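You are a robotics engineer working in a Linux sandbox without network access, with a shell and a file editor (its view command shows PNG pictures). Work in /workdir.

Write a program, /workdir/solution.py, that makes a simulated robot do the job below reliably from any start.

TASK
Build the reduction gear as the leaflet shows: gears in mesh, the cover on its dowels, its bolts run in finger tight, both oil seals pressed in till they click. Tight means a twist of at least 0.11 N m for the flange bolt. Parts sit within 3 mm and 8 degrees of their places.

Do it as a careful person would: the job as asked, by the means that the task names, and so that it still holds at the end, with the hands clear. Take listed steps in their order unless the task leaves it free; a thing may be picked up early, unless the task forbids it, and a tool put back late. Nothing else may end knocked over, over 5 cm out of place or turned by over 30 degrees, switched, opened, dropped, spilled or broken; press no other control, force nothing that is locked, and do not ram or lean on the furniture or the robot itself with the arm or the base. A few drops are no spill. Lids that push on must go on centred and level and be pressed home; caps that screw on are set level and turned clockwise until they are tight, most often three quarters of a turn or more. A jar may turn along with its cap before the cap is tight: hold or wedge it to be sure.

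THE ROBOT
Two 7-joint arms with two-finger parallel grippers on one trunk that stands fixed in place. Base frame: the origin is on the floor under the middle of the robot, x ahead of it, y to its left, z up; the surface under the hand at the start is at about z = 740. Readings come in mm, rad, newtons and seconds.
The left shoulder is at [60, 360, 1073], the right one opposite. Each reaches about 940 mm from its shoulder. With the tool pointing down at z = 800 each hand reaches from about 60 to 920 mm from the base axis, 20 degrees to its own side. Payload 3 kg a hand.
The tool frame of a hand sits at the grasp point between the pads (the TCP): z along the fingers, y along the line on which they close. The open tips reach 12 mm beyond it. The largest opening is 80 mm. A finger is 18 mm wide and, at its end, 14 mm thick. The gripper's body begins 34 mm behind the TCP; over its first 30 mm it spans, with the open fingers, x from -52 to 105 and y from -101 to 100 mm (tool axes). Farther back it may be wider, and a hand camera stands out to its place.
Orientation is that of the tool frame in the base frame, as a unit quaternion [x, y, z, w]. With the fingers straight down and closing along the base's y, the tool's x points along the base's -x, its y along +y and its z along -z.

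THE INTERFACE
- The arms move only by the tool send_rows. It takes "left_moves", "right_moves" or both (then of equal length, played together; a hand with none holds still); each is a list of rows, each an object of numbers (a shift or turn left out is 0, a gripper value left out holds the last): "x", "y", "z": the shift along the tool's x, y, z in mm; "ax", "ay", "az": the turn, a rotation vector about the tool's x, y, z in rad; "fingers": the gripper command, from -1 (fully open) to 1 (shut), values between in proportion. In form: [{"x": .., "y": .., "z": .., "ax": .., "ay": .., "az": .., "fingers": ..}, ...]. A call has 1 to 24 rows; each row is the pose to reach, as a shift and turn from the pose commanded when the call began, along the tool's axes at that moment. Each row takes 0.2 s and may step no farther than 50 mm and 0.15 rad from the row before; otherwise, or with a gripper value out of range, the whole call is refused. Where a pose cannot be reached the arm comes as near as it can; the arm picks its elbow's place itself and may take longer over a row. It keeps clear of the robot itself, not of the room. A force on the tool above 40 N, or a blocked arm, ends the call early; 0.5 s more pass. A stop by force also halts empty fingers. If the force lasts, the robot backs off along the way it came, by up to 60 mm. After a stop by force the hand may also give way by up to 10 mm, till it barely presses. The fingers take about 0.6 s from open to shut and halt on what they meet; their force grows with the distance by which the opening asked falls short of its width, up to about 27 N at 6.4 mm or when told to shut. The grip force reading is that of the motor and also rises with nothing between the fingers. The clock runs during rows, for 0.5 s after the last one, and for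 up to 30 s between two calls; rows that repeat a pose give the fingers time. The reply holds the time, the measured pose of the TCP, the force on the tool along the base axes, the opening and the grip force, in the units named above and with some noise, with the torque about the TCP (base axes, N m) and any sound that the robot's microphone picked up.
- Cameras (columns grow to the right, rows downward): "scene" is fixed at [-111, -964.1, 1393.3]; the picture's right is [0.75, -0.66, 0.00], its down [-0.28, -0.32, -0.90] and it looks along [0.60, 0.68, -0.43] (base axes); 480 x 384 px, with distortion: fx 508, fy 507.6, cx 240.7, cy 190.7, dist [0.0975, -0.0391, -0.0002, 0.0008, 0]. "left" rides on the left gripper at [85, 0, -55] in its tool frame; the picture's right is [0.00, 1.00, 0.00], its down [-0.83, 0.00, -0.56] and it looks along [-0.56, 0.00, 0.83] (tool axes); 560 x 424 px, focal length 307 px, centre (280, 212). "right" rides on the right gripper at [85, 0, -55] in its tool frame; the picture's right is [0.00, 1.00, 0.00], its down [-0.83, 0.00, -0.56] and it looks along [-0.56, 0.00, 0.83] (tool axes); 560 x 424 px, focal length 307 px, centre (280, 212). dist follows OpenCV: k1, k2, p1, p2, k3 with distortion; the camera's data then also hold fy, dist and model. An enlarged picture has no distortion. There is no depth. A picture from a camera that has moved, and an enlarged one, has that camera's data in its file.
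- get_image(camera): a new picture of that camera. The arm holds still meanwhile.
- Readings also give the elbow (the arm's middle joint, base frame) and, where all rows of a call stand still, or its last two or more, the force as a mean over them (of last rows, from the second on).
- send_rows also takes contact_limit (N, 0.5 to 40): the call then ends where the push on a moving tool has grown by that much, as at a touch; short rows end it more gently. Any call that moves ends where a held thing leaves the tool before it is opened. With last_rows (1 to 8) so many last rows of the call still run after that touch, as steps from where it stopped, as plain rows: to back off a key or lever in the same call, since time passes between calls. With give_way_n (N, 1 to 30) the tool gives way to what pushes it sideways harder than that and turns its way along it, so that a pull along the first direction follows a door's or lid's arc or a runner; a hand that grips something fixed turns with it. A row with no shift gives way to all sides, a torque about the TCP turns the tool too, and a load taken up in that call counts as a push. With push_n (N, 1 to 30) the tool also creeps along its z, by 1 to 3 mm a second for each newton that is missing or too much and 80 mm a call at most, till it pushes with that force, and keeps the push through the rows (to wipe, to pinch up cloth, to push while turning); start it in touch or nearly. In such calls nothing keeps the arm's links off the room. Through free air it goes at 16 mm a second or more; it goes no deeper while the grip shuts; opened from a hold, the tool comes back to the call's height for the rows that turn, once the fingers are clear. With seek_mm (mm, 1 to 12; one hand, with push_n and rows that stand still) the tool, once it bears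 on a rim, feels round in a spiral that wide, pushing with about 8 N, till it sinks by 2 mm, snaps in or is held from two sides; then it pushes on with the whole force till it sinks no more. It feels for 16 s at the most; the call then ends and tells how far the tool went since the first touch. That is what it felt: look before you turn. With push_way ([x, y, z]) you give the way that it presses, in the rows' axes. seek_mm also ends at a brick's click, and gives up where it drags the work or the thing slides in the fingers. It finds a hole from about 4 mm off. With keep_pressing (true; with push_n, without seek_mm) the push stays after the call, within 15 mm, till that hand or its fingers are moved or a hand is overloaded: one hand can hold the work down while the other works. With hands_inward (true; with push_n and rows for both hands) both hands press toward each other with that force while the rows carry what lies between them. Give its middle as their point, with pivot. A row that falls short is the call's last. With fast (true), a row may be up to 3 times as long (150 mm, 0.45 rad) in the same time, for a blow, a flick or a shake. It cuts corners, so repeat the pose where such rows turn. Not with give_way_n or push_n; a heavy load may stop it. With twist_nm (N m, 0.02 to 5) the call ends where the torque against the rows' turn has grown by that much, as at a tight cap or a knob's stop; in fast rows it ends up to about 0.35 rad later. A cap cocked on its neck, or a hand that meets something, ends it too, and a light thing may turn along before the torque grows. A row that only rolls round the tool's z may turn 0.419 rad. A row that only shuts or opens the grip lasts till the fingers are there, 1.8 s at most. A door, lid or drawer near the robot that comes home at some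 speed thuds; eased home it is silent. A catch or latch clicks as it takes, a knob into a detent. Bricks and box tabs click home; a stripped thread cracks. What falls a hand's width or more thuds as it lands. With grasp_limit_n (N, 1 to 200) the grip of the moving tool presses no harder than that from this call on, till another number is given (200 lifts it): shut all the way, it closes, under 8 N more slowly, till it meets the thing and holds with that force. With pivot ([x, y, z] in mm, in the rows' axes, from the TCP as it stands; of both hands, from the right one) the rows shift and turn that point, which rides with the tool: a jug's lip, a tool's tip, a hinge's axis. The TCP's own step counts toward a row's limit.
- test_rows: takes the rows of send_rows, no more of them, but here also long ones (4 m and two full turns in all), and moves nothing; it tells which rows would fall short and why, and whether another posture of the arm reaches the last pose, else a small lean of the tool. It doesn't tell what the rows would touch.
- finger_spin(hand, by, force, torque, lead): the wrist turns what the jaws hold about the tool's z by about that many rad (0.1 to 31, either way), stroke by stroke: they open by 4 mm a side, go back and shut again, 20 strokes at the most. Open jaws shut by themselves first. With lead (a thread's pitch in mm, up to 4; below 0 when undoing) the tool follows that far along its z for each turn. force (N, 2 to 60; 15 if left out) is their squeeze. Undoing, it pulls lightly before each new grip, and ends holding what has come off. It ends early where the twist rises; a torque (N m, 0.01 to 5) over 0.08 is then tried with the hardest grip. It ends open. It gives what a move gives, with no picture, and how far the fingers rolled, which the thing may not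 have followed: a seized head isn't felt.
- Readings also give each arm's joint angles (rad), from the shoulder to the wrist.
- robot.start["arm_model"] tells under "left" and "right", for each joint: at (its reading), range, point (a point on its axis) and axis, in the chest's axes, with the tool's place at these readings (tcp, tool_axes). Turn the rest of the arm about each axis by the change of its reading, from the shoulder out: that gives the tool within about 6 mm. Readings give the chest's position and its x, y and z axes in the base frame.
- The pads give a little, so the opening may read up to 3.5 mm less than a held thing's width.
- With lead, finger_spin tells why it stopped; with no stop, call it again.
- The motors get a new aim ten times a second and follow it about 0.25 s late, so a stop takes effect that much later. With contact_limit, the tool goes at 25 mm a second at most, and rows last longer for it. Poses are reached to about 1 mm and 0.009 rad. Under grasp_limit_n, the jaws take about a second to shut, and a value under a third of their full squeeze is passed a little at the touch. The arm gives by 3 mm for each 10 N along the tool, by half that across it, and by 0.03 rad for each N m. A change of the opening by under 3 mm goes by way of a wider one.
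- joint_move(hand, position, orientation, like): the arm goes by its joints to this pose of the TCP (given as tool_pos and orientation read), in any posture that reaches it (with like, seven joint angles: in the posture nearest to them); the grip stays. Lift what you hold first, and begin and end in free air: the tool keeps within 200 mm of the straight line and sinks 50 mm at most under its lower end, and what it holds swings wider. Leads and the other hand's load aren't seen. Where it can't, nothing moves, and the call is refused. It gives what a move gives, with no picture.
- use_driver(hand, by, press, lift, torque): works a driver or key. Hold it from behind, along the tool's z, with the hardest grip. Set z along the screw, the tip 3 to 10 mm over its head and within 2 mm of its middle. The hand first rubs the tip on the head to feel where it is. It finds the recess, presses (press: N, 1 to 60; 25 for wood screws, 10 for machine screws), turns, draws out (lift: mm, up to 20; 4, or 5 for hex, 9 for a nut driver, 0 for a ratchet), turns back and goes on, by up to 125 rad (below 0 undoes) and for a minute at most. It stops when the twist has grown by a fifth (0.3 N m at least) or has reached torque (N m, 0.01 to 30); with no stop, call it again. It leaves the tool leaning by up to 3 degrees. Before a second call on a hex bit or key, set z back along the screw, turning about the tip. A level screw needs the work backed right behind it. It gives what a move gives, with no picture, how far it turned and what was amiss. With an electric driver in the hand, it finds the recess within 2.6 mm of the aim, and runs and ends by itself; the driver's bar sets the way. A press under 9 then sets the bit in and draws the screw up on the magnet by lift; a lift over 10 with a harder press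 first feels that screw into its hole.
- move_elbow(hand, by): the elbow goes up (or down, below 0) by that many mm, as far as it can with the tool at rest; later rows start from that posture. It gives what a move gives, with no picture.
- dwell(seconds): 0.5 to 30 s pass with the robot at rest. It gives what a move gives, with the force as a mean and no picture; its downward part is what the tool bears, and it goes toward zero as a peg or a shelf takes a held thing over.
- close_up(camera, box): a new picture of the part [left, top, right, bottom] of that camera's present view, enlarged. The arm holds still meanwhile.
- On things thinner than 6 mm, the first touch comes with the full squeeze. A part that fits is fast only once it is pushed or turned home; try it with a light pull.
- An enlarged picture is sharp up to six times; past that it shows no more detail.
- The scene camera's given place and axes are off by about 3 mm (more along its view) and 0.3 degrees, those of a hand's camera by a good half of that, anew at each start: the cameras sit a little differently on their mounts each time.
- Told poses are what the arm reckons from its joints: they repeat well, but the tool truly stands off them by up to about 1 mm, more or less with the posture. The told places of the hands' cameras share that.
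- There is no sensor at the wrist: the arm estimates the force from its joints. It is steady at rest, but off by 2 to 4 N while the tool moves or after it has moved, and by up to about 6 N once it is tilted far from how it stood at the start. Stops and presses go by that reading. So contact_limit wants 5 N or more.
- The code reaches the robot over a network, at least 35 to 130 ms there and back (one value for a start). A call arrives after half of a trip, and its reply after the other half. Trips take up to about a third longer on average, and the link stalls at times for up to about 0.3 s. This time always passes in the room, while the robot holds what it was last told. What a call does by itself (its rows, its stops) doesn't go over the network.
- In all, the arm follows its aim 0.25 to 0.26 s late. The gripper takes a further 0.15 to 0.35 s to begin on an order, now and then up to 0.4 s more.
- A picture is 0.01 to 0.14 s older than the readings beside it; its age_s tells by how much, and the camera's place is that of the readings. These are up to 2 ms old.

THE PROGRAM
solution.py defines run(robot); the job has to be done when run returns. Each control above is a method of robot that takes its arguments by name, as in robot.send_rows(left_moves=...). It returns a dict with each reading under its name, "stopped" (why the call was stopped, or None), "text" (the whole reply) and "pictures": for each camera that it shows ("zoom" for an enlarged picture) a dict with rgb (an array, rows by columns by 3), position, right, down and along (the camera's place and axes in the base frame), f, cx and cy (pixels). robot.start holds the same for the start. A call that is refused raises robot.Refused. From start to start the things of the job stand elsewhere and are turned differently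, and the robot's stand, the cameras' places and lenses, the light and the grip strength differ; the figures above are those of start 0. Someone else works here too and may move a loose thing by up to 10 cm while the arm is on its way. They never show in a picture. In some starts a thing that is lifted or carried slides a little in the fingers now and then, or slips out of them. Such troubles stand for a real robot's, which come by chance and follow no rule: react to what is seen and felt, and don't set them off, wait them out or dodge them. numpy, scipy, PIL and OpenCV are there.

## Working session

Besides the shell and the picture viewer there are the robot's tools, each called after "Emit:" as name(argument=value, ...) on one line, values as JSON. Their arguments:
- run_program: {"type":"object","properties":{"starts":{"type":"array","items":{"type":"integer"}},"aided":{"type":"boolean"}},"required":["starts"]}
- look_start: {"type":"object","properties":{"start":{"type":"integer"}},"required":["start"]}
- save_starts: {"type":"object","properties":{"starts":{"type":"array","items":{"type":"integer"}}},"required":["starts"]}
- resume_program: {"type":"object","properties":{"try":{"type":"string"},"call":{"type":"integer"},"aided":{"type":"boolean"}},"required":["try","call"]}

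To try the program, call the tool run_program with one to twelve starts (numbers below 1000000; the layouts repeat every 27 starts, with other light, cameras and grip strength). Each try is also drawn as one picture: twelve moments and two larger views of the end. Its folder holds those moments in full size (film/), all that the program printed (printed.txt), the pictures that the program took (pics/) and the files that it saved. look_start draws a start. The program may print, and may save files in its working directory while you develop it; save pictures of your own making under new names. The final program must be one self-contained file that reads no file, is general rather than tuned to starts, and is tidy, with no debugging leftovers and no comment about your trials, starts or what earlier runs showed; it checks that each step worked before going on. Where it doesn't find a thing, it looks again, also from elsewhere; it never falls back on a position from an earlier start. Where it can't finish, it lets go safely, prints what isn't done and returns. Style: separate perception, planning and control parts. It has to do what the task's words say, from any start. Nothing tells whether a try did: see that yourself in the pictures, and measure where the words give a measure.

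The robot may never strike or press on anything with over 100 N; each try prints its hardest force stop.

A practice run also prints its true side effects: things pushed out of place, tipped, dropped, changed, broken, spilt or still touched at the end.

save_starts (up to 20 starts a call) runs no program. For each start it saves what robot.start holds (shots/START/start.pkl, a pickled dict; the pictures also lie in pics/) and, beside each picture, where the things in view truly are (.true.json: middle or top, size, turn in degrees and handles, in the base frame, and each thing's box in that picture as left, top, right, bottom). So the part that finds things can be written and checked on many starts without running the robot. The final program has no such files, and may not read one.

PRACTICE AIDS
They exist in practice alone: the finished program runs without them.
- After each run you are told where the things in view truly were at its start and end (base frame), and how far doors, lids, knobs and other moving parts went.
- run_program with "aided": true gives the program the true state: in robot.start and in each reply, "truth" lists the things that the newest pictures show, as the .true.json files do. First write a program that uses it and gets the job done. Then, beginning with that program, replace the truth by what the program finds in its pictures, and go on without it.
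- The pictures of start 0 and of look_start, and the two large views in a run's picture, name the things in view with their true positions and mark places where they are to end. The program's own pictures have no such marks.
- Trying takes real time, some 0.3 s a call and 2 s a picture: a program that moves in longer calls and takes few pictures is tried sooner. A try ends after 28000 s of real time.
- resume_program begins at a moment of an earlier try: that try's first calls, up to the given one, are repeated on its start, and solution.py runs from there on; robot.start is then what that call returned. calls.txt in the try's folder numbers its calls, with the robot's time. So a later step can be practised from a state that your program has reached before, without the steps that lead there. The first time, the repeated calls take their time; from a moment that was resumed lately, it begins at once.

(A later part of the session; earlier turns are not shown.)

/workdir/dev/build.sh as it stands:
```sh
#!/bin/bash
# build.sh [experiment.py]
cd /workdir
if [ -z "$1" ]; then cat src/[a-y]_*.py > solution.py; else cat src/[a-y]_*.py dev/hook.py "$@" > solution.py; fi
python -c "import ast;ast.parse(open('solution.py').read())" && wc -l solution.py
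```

```bash
cd /workdir; grep -v -E "^  [0-9]+ (gap|lower)" runs/050_start53/log.txt | cut -c1-190 | head -230; head -8 runs/050_start78/log.txt | cut -c1-200; tail -3 runs/050_start78/log.txt | cut -c1-200
```

```text
  v0046_0 best cover 0.79 [ 874.11 -233.82  740.6 ] yaw 0.2 tilt [-0.07  0.03]
left [  8.31   0.23 -12.98   1.33   1.21  -7.34   2.76] [ 0.57 -1.71 -3.69] [-1.25 -0.31 -2.25] [791.63   3.51 763.88] 0.24
right [-0.  0.  0.  0. -0. -0. -0.] [ 0.05  0.12 -1.15] [-1.13 -0.08 -1.07] [790.65  -0.55 763.57] -0.01
base and its clamps 791,1,-0; fixture 791,-4,-0; leaflet 982,-60,-6; bolt rack 772,-260,-3; bolt 775,-212,-3; bolt 772,-260,-3; bolt 770,-308,-3; dowel rack 655,-172,-18; dowel 662,-152,-18;
STATE s00 call 47 t 96.7 wall 152
== lower middle bearing
  v0051_1 standing bearing 0.91 [-139.21   37.79  -23.9 ] yaw 0.0 tilt [-0.06  0.05]
  plan left bearing strain 22.2 lean 15 pick -12 place -12 
  v0062_2 held bearing 0.81 moved [0.01 0.09 0.28] turned [-0.02 -0.12  0.  ] gap 30.8
  v0063_3 refine base 0.96 [0.46 0.28 0.34] yaw 0.0 tilt [ 0.01 -0.02]
  v0070_4 seated bearing 0.79 [ 0.45  0.43 -4.51] yaw -0.1 tilt [ 0.21 -0.06]
STATE s01 call 74 t 133.8 wall 213
== lower output bearing
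  v0077_5 standing bearing 0.91 [-109.78  154.25  -24.13] yaw -0.2 tilt [0.04 0.07]
  plan left bearing strain 26.1 lean 22 pick -0 place -40 
  v0088_6 held bearing 0.75 moved [-0.02  0.04  0.32] turned [-0.3  -0.08 -0.  ] gap 30.8
  v0089_7 refine base 0.94 [0.65 0.19 0.67] yaw 0.0 tilt [ 0.02 -0.01]
  v0096_8 seated bearing 0.86 [  0.47 -37.82  -4.62] yaw -40.3 tilt [-0.07 -0.04]
STATE s02 call 100 t 166.6 wall 264
== lower input bearing
  v0103_9 standing bearing 0.89 [-110.93  285.23  -24.19] yaw -0.2 tilt [-0.03 -0.11]
  plan left bearing strain 24.6 lean 15 pick 6 place 44 
  v0114_10 held bearing 0.82 moved [-0.09  0.08  0.5 ] turned [-0.03 -0.1  -0.  ] gap 30.8
  v0115_11 refine base 0.90 [0.6  0.33 0.02] yaw 0.0 tilt [ 0.   -0.01]
  v0122_12 seated bearing 0.86 [ 0.18 38.77 -4.72] yaw 37.8 tilt [-0.19 -0.2 ]
STATE s03 call 126 t 201.8 wall 313
== left dowel
  v0131_13 standing dowel 0.81 [-130.3  -155.35  -19.95] yaw -18.2 tilt [-0.01 -0.02]
  plan right dowel strain 27.9 lean 26 pick -6 place 40 
  v0140_14 held dowel 0.70 moved [-0.03  0.03  0.25] turned [0.13 0.05 0.  ] gap 7.0
  v0141_15 refine base 0.93 [0.05 0.04 0.15] yaw 0.0 tilt [-0. -0.]
  v0148_16 seated dowel 0.56 [  0.16  71.51 -13.59] yaw 27.9 tilt [-0.05 -0.01]
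STATE s04 call 151 t 243.3 wall 371
== near dowel
  v0153_17 standing dowel 0.81 [-141.14 -193.96  -19.48] yaw -18.0 tilt [ 0.41 -0.2 ]
  plan right dowel strain 22.4 lean 18 pick 0 place -4 
  v0162_18 held dowel 0.66 moved [-0.11  0.03 -0.11] turned [0.05 0.03 0.  ] gap 6.7
  v0163_19 refine base 0.76 [-0.01 -0.09  0.07] yaw -0.0 tilt [ 0.   -0.01]
  v0170_20 seated dowel 0.64 [-44.06 -20.09 -14.16] yaw -21.8 tilt [ 0.28 -0.22]
STATE s05 call 173 t 274.0 wall 411
== middle shaft
  v0177_21 standing short pinion shaft 0.61 [ 77.29 186.19 -19.23] yaw 47.1 tilt [ 0.16 -0.1 ]
  plan left short pinion shaft strain 24.0 lean 16 pick -13 place -12 
  v0187_22 held short pinion shaft 0.56 moved [0.12 0.05 0.15] turned [-0.19 -0.23  0.11] gap 11.2
  v0188_23 refine bearing 0.80 [ 0.09  0.2  -4.87] yaw 0.1 tilt [ 0.07 -0.03]
  v0195_24 seated short pinion shaft 0.59 [ 0.3   0.52 -4.22] yaw -132.2 tilt [0.56 0.01]
STATE s06 call 199 t 308.3 wall 457
== output shaft
  v0202_25 standing output shaft 0.57 [ 44.38 234.33 -19.64] yaw 118.1 tilt [ 0.12 -0.07]
  plan left output shaft strain 22.8 lean 16 pick 4 place -12 
  v0211_26 held output shaft 0.68 moved [0.02 0.08 0.18] turned [-0.07 -0.17  3.12] gap 11.5
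  v0212_27 refine bearing 0.76 [  0.52 -38.07  -4.82] yaw -40.1 tilt [ 0.21 -0.  ]
  v0220_28 seated output shaft 0.72 [  0.2  -37.98  -3.59] yaw 105.6 tilt [ 0.32 -0.12]
STATE s07 call 224 t 340.0 wall 499
== lower gear
  v0227_29 standing gear 0.70 [-136.47  369.12  -23.89] yaw 68.6 tilt [-0.02  0.03]
  plan left gear strain 41.2 lean 38 pick 55 place 33 
  v0236_30 held gear 0.82 moved [0.15 0.08 0.13] turned [-0.15 -0.03  0.02] gap 54.6
  v0237_31 refine output shaft 0.00 [  0.  -38.3  -5. ] yaw 105.9 tilt [0. 0.]
  v0246_32 seated gear 0.74 [ -0.29 -38.16   8.39] yaw -133.3 tilt [-0.59 -0.01]
STATE s08 call 250 t 380.8 wall 566
== upper gear
  v0253_33 standing gear 0.70 [ 28.18 405.98 -23.87] yaw 26.1 tilt [-0.01  0.01]
  plan left gear strain 24.8 lean 22 pick 40 place -39 
  v0262_34 held gear 0.78 moved [-0.02  0.09  0.2 ] turned [-0.08 -0.08 -0.07] gap 54.9
  v0263_35 refine short pinion shaft 0.49 [ 0.38  0.5  -4.29] yaw -132.6 tilt [0.   0.03]
  v0270_36 seated gear 0.79 [ 0.47  0.19 23.4 ] yaw -177.2 tilt [ 0.19 -0.5 ]
STATE s09 call 274 t 416.1 wall 627
== sleeve
  v0279_37 standing sleeve 0.92 [ -90.85 -385.52  -24.06] yaw -0.2 tilt [ 0.04 -0.03]
  plan right sleeve strain 22.2 lean 20 pick -18 place 8 
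  v0287_38 held sleeve 0.80 moved [-0.08 -0.02  0.02] turned [-0.75  0.14 -0.  ] gap 16.8
  v0288_39 refine output shaft 0.70 [  0.32 -38.31  -4.59] yaw 105.9 tilt [-0.41 -0.06]
  v0295_40 seated sleeve 0.81 [ -0.25 -38.47  23.63] yaw 25.9 tilt [-0.   -0.04]
STATE s10 call 298 t 459.0 wall 698
== input shaft
  v0302_41 standing long pinion shaft 0.79 [ 11.04 291.01 -19.41] yaw 47.0 tilt [ 0.19 -0.08]
  plan left long pinion shaft strain 22.3 lean 16 pick 11 place -13 
  v0311_42 held long pinion shaft 0.61 moved [-0.14  0.1  -0.21] turned [-0.04 -0.09 -0.18] gap 11.8
  v0312_43 refine bearing 0.78 [-0.12 38.78 -4.87] yaw 38.0 tilt [ 0.14 -0.02]
  v0319_44 seated long pinion shaft 0.69 [ 0.12 38.72 -4.66] yaw 23.2 tilt [ 0.25 -0.08]
STATE s11 call 323 t 493.5 wall 753
== upper middle bearing
  v0326_45 standing bearing 0.92 [-191.89  116.57  -24.1 ] yaw -0.2 tilt [0.02 0.07]
  plan left bearing strain 22.9 lean 15 pick -6 place -48 
  v0335_46 held bearing 0.82 moved [-0.04  0.12  0.26] turned [-0.13 -0.11  0.  ] gap 30.2
  v0336_47 refine short pinion shaft 0.75 [ 0.52 -0.12 -4.11] yaw -129.5 tilt [-0.06  0.4 ]
  v0343_48 seated bearing 0.83 [ 0.35  0.39 38.59] yaw -42.3 tilt [-0.15  0.06]
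STATE s12 call 347 t 523.6 wall 810
== upper output bearing
  v0350_49 standing bearing 0.88 [-184.67  248.23  -24.09] yaw -0.2 tilt [0.05 0.05]
  plan left bearing strain 23.0 lean 15 pick 6 place -24 
  v0359_50 held bearing 0.79 moved [-0.26  0.11  0.09] turned [ 0.05 -0.15  0.  ] gap 30.5
  v0360_51 refine output shaft 0.71 [  0.43 -38.16  -4.5 ] yaw 104.8 tilt [-0.17  0.11]
  v0369_52 seated bearing 0.82 [  0.04 -38.12  38.5 ] yaw -30.0 tilt [-0.14 -0.04]
STATE s13 call 373 t 557.7 wall 863
== upper input bearing
  v0376_53 standing bearing 0.90 [-197.36  174.75  -23.9 ] yaw -0.2 tilt [-0.01  0.06]
  plan left bearing strain 22.2 lean 15 pick -0 place -8 
  v0385_54 held bearing 0.77 moved [0.05 0.13 1.28] turned [-0.03 -0.05 -0.  ] gap 30.8
  v0386_55 refine long pinion shaft 0.66 [ 0.02 38.77 -4.67] yaw 23.2 tilt [ 0.17 -0.06]
  v0393_56 seated bearing 0.80 [ 0.73 38.58 38.06] yaw -8.3 tilt [ 0.26 -0.08]
STATE s14 call 397 t 589.3 wall 914
== cover
  v0401_57 standing cover 0.81 [  81.37 -238.3   -23.18] yaw -0.1 tilt [-0.09  0.04]
  plan right cover strain 36.3 lean 26 pick -42 place -42 
  v0409_58 held cover 0.73 moved [-0.59 -0.14 -0.44] turned [ 0.24 -0.04 -0.06] gap 27.4
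  v0410_59 refine base 0.94 [-0.18  0.02  0.03] yaw 0.0 tilt [-0. -0.]
  v0417_60 seated cover 0.75 [-0.17  0.03  1.24] yaw 0.2 tilt [0.35 0.06]
STATE s15 call 420 t 630.8 wall 976
== right bolt
  v0422_61 standing bolt 0.86 [ -20.22 -307.05  -19.87] yaw 58.9 tilt [0.15 0.02]
  plan right bolt strain 38.0 lean 10 pick -31 place 4 
right bolt: the bolt slipped out of the fingers
  search0439 right guesses 0 4 s 
     middle [ 770.07 -306.88  777.93] axis [ 0.01 -0.    1.  ]
  v0443_62 stray bolt 0.55 [ -20.89 -306.2   -20.64] yaw 68.6 tilt [ 0.54 -0.22]
     middle [ 769.97 -306.91  778.03] axis [ 0.01 -0.    1.  ]
  v0447_63 stray bolt 0.56 [ -21.17 -306.23  -20.54] yaw 8.6 tilt [ 0.84 -0.22]
  plan right bolt strain 40.7 lean 10 pick -81 place 4 
  v0454_64 held bolt 0.70 moved [-0.16 -0.01  0.38] turned [-0.59  0.59 -0.26] gap 12.0
  v0455_65 refine cover 0.63 [0.49 0.05 0.39] yaw 0.1 tilt [ 0.01 -0.02]
  v0462_66 seated bolt 0.73 [  0.61 -82.21   0.17] yaw 93.8 tilt [0. 0.]
  v0464_67 bolt bolt 0.64 [  0.13 -82.9    0.33] yaw -26.0 tilt [0. 0.]
  585 stroke gap 12.6 T [-0.13, 0.21, 0.1]
  586 stroke gap 14.0 T [0.05, -0.1, 0.0]
  v0589_68 bolt bolt 0.67 [  0.3  -82.9   -5.73] yaw -30.7 tilt [0. 0.]
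  594 stroke gap 13.4 T [0.05, -0.11, 0.27]
STATE s16 call 598 t 1047.6 wall 1713
== near bolt
  v0600_69 standing bolt 0.86 [ -19.54 -259.17  -19.78] yaw 118.8 tilt [0.15 0.02]
  plan right bolt strain 38.5 lean 10 pick -31 place 16 
  v0607_70 held bolt 0.66 moved [-0.23 -0.04 -0.28] turned [-0.57  0.28 -0.15] gap 12.0
  v0608_71 refine cover 0.57 [0.17 0.27 0.67] yaw 0.2 tilt [0.01 0.  ]
  v0615_72 seated bolt 0.75 [-36.94  30.02   0.34] yaw 165.4 tilt [0. 0.]
  v0619_73 bolt bolt 0.71 [-35.65  33.96   0.6 ] yaw -14.1 tilt [0. 0.]
  827 stroke gap 12.6 T [-0.35, -0.02, -0.27]
  827 stroke gap 12.6 T [-0.35, -0.02, -0.27]
  829 stroke gap 13.7 T [-0.25, 0.06, -0.26]
  829 stroke gap 13.7 T [-0.25, 0.06, -0.26]
  v0833_74 bolt bolt 0.65 [-35.75  34.02  -5.24] yaw -12.6 tilt [0. 0.]
  839 stroke gap 13.4 T [-0.27, 0.19, -0.01]
  839 stroke gap 13.4 T [-0.27, 0.19, -0.01]
STATE s17 call 844 t 1447.5 wall 2268
== far bolt
  v0848_75 standing bolt 0.84 [ -18.84 -210.75  -19.68] yaw 59.0 tilt [ 0.21 -0.03]
  plan right bolt strain 50.8 lean 28 pick -31 place 16 
  v0855_76 held bolt 0.62 moved [0.5  0.02 0.51] turned [-0.11  0.32  0.17] gap 12.0
  v0856_77 refine cover 0.80 [0.81 0.18 1.17] yaw 0.2 tilt [0.02 0.01]
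  v0863_78 seated bolt 0.61 [37.75 30.22  0.38] yaw 105.2 tilt [0. 0.]
  v0867_79 bolt bolt 0.62 [39.29 34.5   0.64] yaw -14.4 tilt [0. 0.]
  1072 stroke gap 12.6 T [-0.28, 0.09, -0.08]
  1072 stroke gap 12.6 T [-0.28, 0.09, -0.08]
  1077 stroke gap 13.7 T [-0.35, -0.18, -0.28]
  1077 stroke gap 13.7 T [-0.35, -0.18, -0.28]
  v1081_80 bolt bolt 0.54 [39.01 34.55 -5.29] yaw -16.0 tilt [0. 0.]
  1088 stroke gap 13.4 T [-0.35, -0.06, -0.11]
  1088 stroke gap 13.4 T [-0.35, -0.06, -0.11]
STATE s18 call 1093 t 1850.0 wall 3342
== output seal
  v1097_81 standing seal 0.75 [-143.08 -284.59  -24.03] yaw 0.0 tilt [-0.03 -0.11]
  plan right seal strain 23.2 lean 15 pick -6 place 52 
    [1103 send_rows t=1867.1] stopped in row 7 (right hand): the held thing left the tool; the commanded pose is now the measured one
output seal: the seal slipped out of the fingers
  search1115 right guesses 3 2 s [ 635. -282.  745.] | [ 635. -288.  745.] | [ 717. -118.  755.]
     middle [ 643.92 -283.94  744.2 ] axis [ 0.01 -0.    1.  ]
  v1119_82 stray seal 0.72 [-146.76 -283.39  -24.38] yaw -3.8 tilt [ 0.7  -0.16]
  v1119_83 refine seal 0.65 [-146.48 -283.54  -23.71] yaw -3.8 tilt [0. 0.]
     middle [ 643.79 -284.07  744.12] axis [ 0.01 -0.    1.  ]
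  v1123_84 stray seal 0.75 [-146.87 -283.52  -24.45] yaw -3.2 tilt [ 0.47 -0.22]
  v1123_85 refine seal 0.67 [-146.6  -283.65  -23.73] yaw -3.2 tilt [0.01 0.  ]
  plan right seal strain 24.5 lean 15 pick -57 place 52 
  v1130_86 held seal 0.65 moved [-0.35 -0.02 -0.38] turned [ 0.07 -0.06  0.  ] gap 25.2
  v1131_87 refine output shaft 0.82 [  0.09 -37.88  -4.32] yaw 106.4 tilt [-0.25 -0.29]
    [1141 send_rows t=1945.8] heard: snap
  1141 push went [ 0.1  0.4 -1.9] z 80.6 F [-4.2 -0.6  9. ]
  1142 move right z 105.1 err [-0.52 -0.04 -4.54] F [0.1 0.7 0.1] gap 16.2 j [ 0.33  1.06  0.18  0.96 -0.3   1.06 -2.06] {}
STATE s19 call 1145 t 1952.0 wall 3521
== input seal
  v1147_88 standing seal 0.75 [-218.11 -375.9   -23.92] yaw 0.0 tilt [-0.07 -0.08]
  plan right seal strain 23.7 lean 15 pick -30 place 40 
  v1154_89 held seal 0.65 moved [0.03 0.05 0.27] turned [ 0.05 -0.05  0.  ] gap 25.2
  v1155_90 refine long pinion shaft 0.75 [ 0.5  38.67 -4.34] yaw 24.7 tilt [-0.09 -0.12]
    [1167 send_rows t=1991.2] heard: snap
  1167 push went [ 0.49  0.1  -2.2 ] z 80.3 F [-2.3  2.5 10.3]
  1168 move left z 101.9 err [-0.66  0.78 -8.03] F [-1.5 -0.6 -0.1] gap 15.7 j [ 0.21  1.09  0.39  0.95 -0.5   1.1  -2.01] {}
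STATE s20 call 1172 t 1998.3 wall 3605
The gear is built.
END call 1174 t 2002.6 wall 3609
  v0044_0 best cover 0.78 [ 830.88 -257.93  740.76] yaw 31.7 tilt [-0.09 -0.06]
left [-0. -0.  0.  0. -0.  0. -0.] [-1.19 -0.14  0.2 ] [-4.87 -0.73 -4.42] [790.24  -0.08 764.65] 0.31
right [-0. -0. -0. -0.  0.  0.  0.] [-0.42  2.07 -1.77] [-3.36  0.18 -2.84] [790.47  -0.48 763.88] 0.16
base and its clamps 790,-0,0; fixture 790,-5,0; leaflet 991,-9,3; bolt rack 685,-318,0; bolt 685,-270,0; bolt 685,-318,0; bolt 685,-366,0; dowel rack 608,-178,6; dowel 605,-156,6; dowel 610,-199,6; sh
STATE s00 call 45 t 91.4 wall 147
== lower middle bearing
  v0048_1 standing bearing 0.83 [-166.02   69.74  -23.  ] yaw -0.2 tilt [ 0.12 -0.01]
  plan left bearing strain 22.2 lean 15 pick -12 place -12 
STATE s20 call 879 t 1495.3 wall 2370
The gear is built.
END call 880 t 1498.5 wall 2375
```

```bash
cd /workdir; dev/build.sh; python dev/t_names.py; for r in runs/043_*; do echo -n "$r "; tail -1 $r/log.txt; done; for r in runs/048_* runs/050_*; do echo "$r first $(stat -c %y $r/pics/000_left.png | cut -c12-19) sol $(stat -c %y $r/solution.py | cut -c12-19) last $(stat -c %y $r/film.png | cut -c12-19)"; done; grep STATE runs/050_start78/log.txt | tr '\n' ';'; echo; grep STATE runs/043_start92/log.txt | tr '\n' ';'; uptime; ps aux --sort=-%cpu | head -5 | cut -c1-150
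```

```text
2502 solution.py
unused ['run']
unused local edges {'eye'}
unused local matches {'score'}
unused local azimuths {'frame'}
longest line 120 lines >120: 0
runs/043_start100 END call 903 t 1608.1 wall 2027
runs/043_start108 END call 898 t 1587.6 wall 1978
runs/043_start109 END call 893 t 1626.7 wall 2191
runs/043_start110 END call 1033 t 2163.1 wall 2889
runs/043_start92 END call 953 t 1784.9 wall 2502
runs/043_start93 END call 921 t 1564.9 wall 1960
runs/043_start94 END call 1019 t 1986.7 wall 2666
runs/043_start95 END call 910 t 1597.0 wall 2217
runs/043_start96 END call 945 t 1632.0 wall 2277
runs/043_start97 END call 944 t 1615.2 wall 2211
runs/043_start98 END call 934 t 1644.8 wall 2058
runs/043_start99 END call 877 t 1545.0 wall 1873
runs/048_start47 first 00:00:00 sol 10:49:21 last 00:00:00
runs/048_start48 first 00:00:00 sol 10:49:21 last 00:00:00
runs/048_start49 first 00:00:00 sol 10:49:21 last 00:00:00
runs/048_start50 first 00:00:00 sol 10:49:52 last 00:00:00
runs/048_start51 first 00:00:00 sol 10:49:21 last 00:00:00
runs/048_start52 first 00:00:00 sol 10:50:25 last 00:00:00
runs/048_start53 first 00:00:00 sol 10:50:26 last 00:00:00
runs/048_start74 first 00:00:00 sol 10:50:26 last 00:00:00
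runs/048_start75 first 00:00:00 sol 10:49:52 last 00:00:00
runs/048_start76 first 00:00:00 sol 10:50:26 last 00:00:00
runs/048_start77 first 00:00:00 sol 10:49:51 last 00:00:00
runs/048_start78 first 00:00:00 sol 10:49:53 last 00:00:00
runs/050_start53 first 00:00:00 sol 12:06:50 last 00:00:00
runs/050_start78 first 00:00:00 sol 12:06:53 last 00:00:00
STATE s00 call 45 t 91.4 wall 147;STATE s01 call 68 t 124.1 wall 202;STATE s02 call 89 t 150.8 wall 248;STATE s03 call 109 t 176.7 wall 287;STATE s04 call 133 t 211.1 wall 338;STATE s05 call 156 t 242.6 wall 383;STATE s06 call 177 t 270.3 wall 422;STATE s07 call 197 t 296.0 wall 465;STATE s08 call 218 t 331.6 wall 522;STATE s09 call 238 t 361.2 wall 580;STATE s10 call 265 t 408.7 wall 658;STATE s11 call 286 t 437.6 wall 708;STATE s12 call 306 t 463.0 wall 753;STATE s13 call 326 t 489.7 wall 805;STATE s14 call 346 t 516.2 wall 850;STATE s15 call 368 t 555.5 wall 913;STATE s16 call 521 t 841.0 wall 1413;STATE s17 call 675 t 1127.4 wall 1829;STATE s18 call 829 t 1412.9 wall 2213;STATE s19 call 854 t 1453.3 wall 2282;STATE s20 call 879 t 1495.3 wall 2370;
STATE s00 call 45 t 88.2 wall 133;STATE s01 call 67 t 119.5 wall 190;STATE s02 call 89 t 152.2 wall 224;STATE s03 call 111 t 183.7 wall 257;STATE s04 call 132 t 209.4 wall 288;STATE s05 call 156 t 242.6 wall 323;STATE s06 call 177 t 270.2 wall 354;STATE s07 call 198 t 296.0 wall 386;STATE s08 call 219 t 332.5 wall 424;STATE s09 call 239 t 359.6 wall 457;STATE s10 call 262 t 400.0 wall 503;STATE s11 call 308 t 532.7 wall 931;STATE s12 call 330 t 567.5 wall 979;STATE s13 call 350 t 593.0 wall 1010;STATE s14 call 370 t 618.0 wall 1036;STATE s15 call 392 t 656.7 wall 1078;STATE s16 call 545 t 946.1 wall 1402;STATE s17 call 748 t 1413.2 wall 2000;STATE s18 call 902 t 1700.6 wall 2387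;STATE s19 call 927 t 1740.1 wall 2440;STATE s20 call 952 t 1781.8 wall 2499; 13:14:16 up 21:42,  0 users,  load average: 0.38, 0.26, 0.16
USER       PID %CPU %MEM    VSZ   RSS TTY      STAT START   TIME COMMAND
agent    14264  1.0  0.0   5824  3084 ?        S    13:14   0:00 bash /dev/fd/3
root      6900  0.7  0.0      0     0 ?        I    Dec23   6:07 [kdamond.0]
root         1  0.5  0.3  69112 14280 ?        S<Ll Dec23   7:25 /process_api --firecracker-init --addr 0.0.0.0:2024 --max-ws-buffer-size 32768 --bloc
```

```bash
cd /workdir; diff src_048/solution_clean.txt solution.py | grep '^>' | cut -c3- ; grep -c -E "pickle|DEV\b|open\(" solution.py; mkdir -p src_051; cp src/*.py src_051/; cp solution.py src_051/solution_clean.txt
```

```text
    """One picture of a hand camera, with the arm's joint angles and the opening of the fingers."""
    def __init__(self, picture, joints, gap):
        self.tool, self.camera = self.told @ inverse(CAMERA_MOUNT), self.told
        self.joints, self.gap = joints, gap
    def correct(self, arm):
        """Sets the poses of the tool and the camera by what is known of the arm's errors."""
        mount = arm.error(self.joints) @ self.told
        self.tool, self.camera = mount @ inverse(CAMERA_MOUNT), mount @ arm.correction

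@dataclass
class Arm:
    """An arm's joints: a point on the axis of each, and the axis, as they lie at the readings zero.
    bias is how far each reading is off, in rad, and correction how the camera sits on its mount."""
    points: np.ndarray
    axes: np.ndarray
    zero: np.ndarray
    bias: np.ndarray = field(default_factory=lambda: np.zeros(7))
    correction: np.ndarray = field(default_factory=pose)

    def carried(self, joints):
        """How the hand has moved from the readings zero."""
        frame = pose()
        for point, axis, angle in zip(self.points[::-1], self.axes[::-1], (joints - self.zero)[::-1]):
            frame = turned(frame, turn(angle * axis), point)
        return frame

    def error(self, joints):
        """What takes a told pose of the hand to the true one."""
        return self.carried(joints + self.bias) @ inverse(self.carried(joints))


def calibrate(views, base, arm):
    roughly; and the joints' bias too if the views disagree without one. Returns the arm with
    these set and the base's pose, or None."""
    seen = [(view, inverse(view.camera) @ fit.frame) for view, fit in zip(views, fits) if fit.score > 0.5]
    def unpack(x, play):
        return (replace(arm, correction=pose(x[:3], turn(np.radians(x[3:6]))), bias=play * x[10:]),
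                base @ upright(x[6:9], x[9]))

    def misfit(x, play):
        guess, place = unpack(x, play)
        errors = [x[:6] / (2, 2, 2, 0.3, 0.3, 0.3), [(place[2, 3] - TABLE - BASE_HEIGHT) / 0.6], x[10:]]
        for view, relative in seen:
            mount = guess.error(view.joints) @ view.told
            error = inverse(place) @ mount @ guess.correction @ relative
            errors += [error[:3, 3] / (0.2, 0.2, 0.3), turn_of(error[:3, :3]) / (0.005, 0.005, 0.0007),
                       (mount - view.told)[:3, 3] / 4]
    for play in (0.0, 0.008):
        solution = least_squares(misfit, np.zeros(17), args=(play,))
        if solution.cost < 40:
            break
    return unpack(solution.x, play)
    shifts = np.vstack([level_shifts(2, 0.5) + height * UP for height in heights])
    them, which stand off the arm's own readings by offset, and put right by the arm's error in its
    present posture. base is the pose of the housing's base as this hand sees it, and sounds collects
    all that is heard."""
        model = robot.start["arm_model"][self.side]
        chest = pose(robot.start["chest position"], np.transpose(robot.start["chest axes"]))
        self.arm = Arm(apply(chest, model["point"]), unit(model["axis"]) @ chest[:3, :3].T, np.array(model["at"]))
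        self.error, self.offset = pose(), np.zeros(3)
        told = pose(reply[f"{self.side}_tool_pos"] + self.offset, rotation)
        aim = told if aim is None else inverse(self.error) @ aim
        if np.linalg.norm(turn_of(aim[:3, :3] @ rotation.T)) > 0.012:
            aim = told
        self.joints = np.array(reply[f"{self.side}_joint angles"])
        self.error = self.arm.error(self.joints)
        self.tool, self.aim = self.error @ told, self.error @ shifted(aim, share * (told - aim)[:3, 3])
        """Goes through the goals, and to the last again if the arm's error has changed on the way.
        Returns why it was stopped, or None."""
        frames, error = self.rows_through(goals, step) + [goals[-1]] * rest, self.error
        astray = np.linalg.norm(apply(self.error - error, self.place)) > 0.4
        return self.move(goals[-1], step=step, rest=rest, **options) if astray else None
            box = picture_box(self.tool @ CAMERA_MOUNT @ self.arm.correction, points)
        view = View(picture, self.joints, self.gap)
        view.correct(self.arm)
        found = calibrate(close, base, hand.arm)
        hand.arm, hand.base = found
            view.correct(hand.arm)
0
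```

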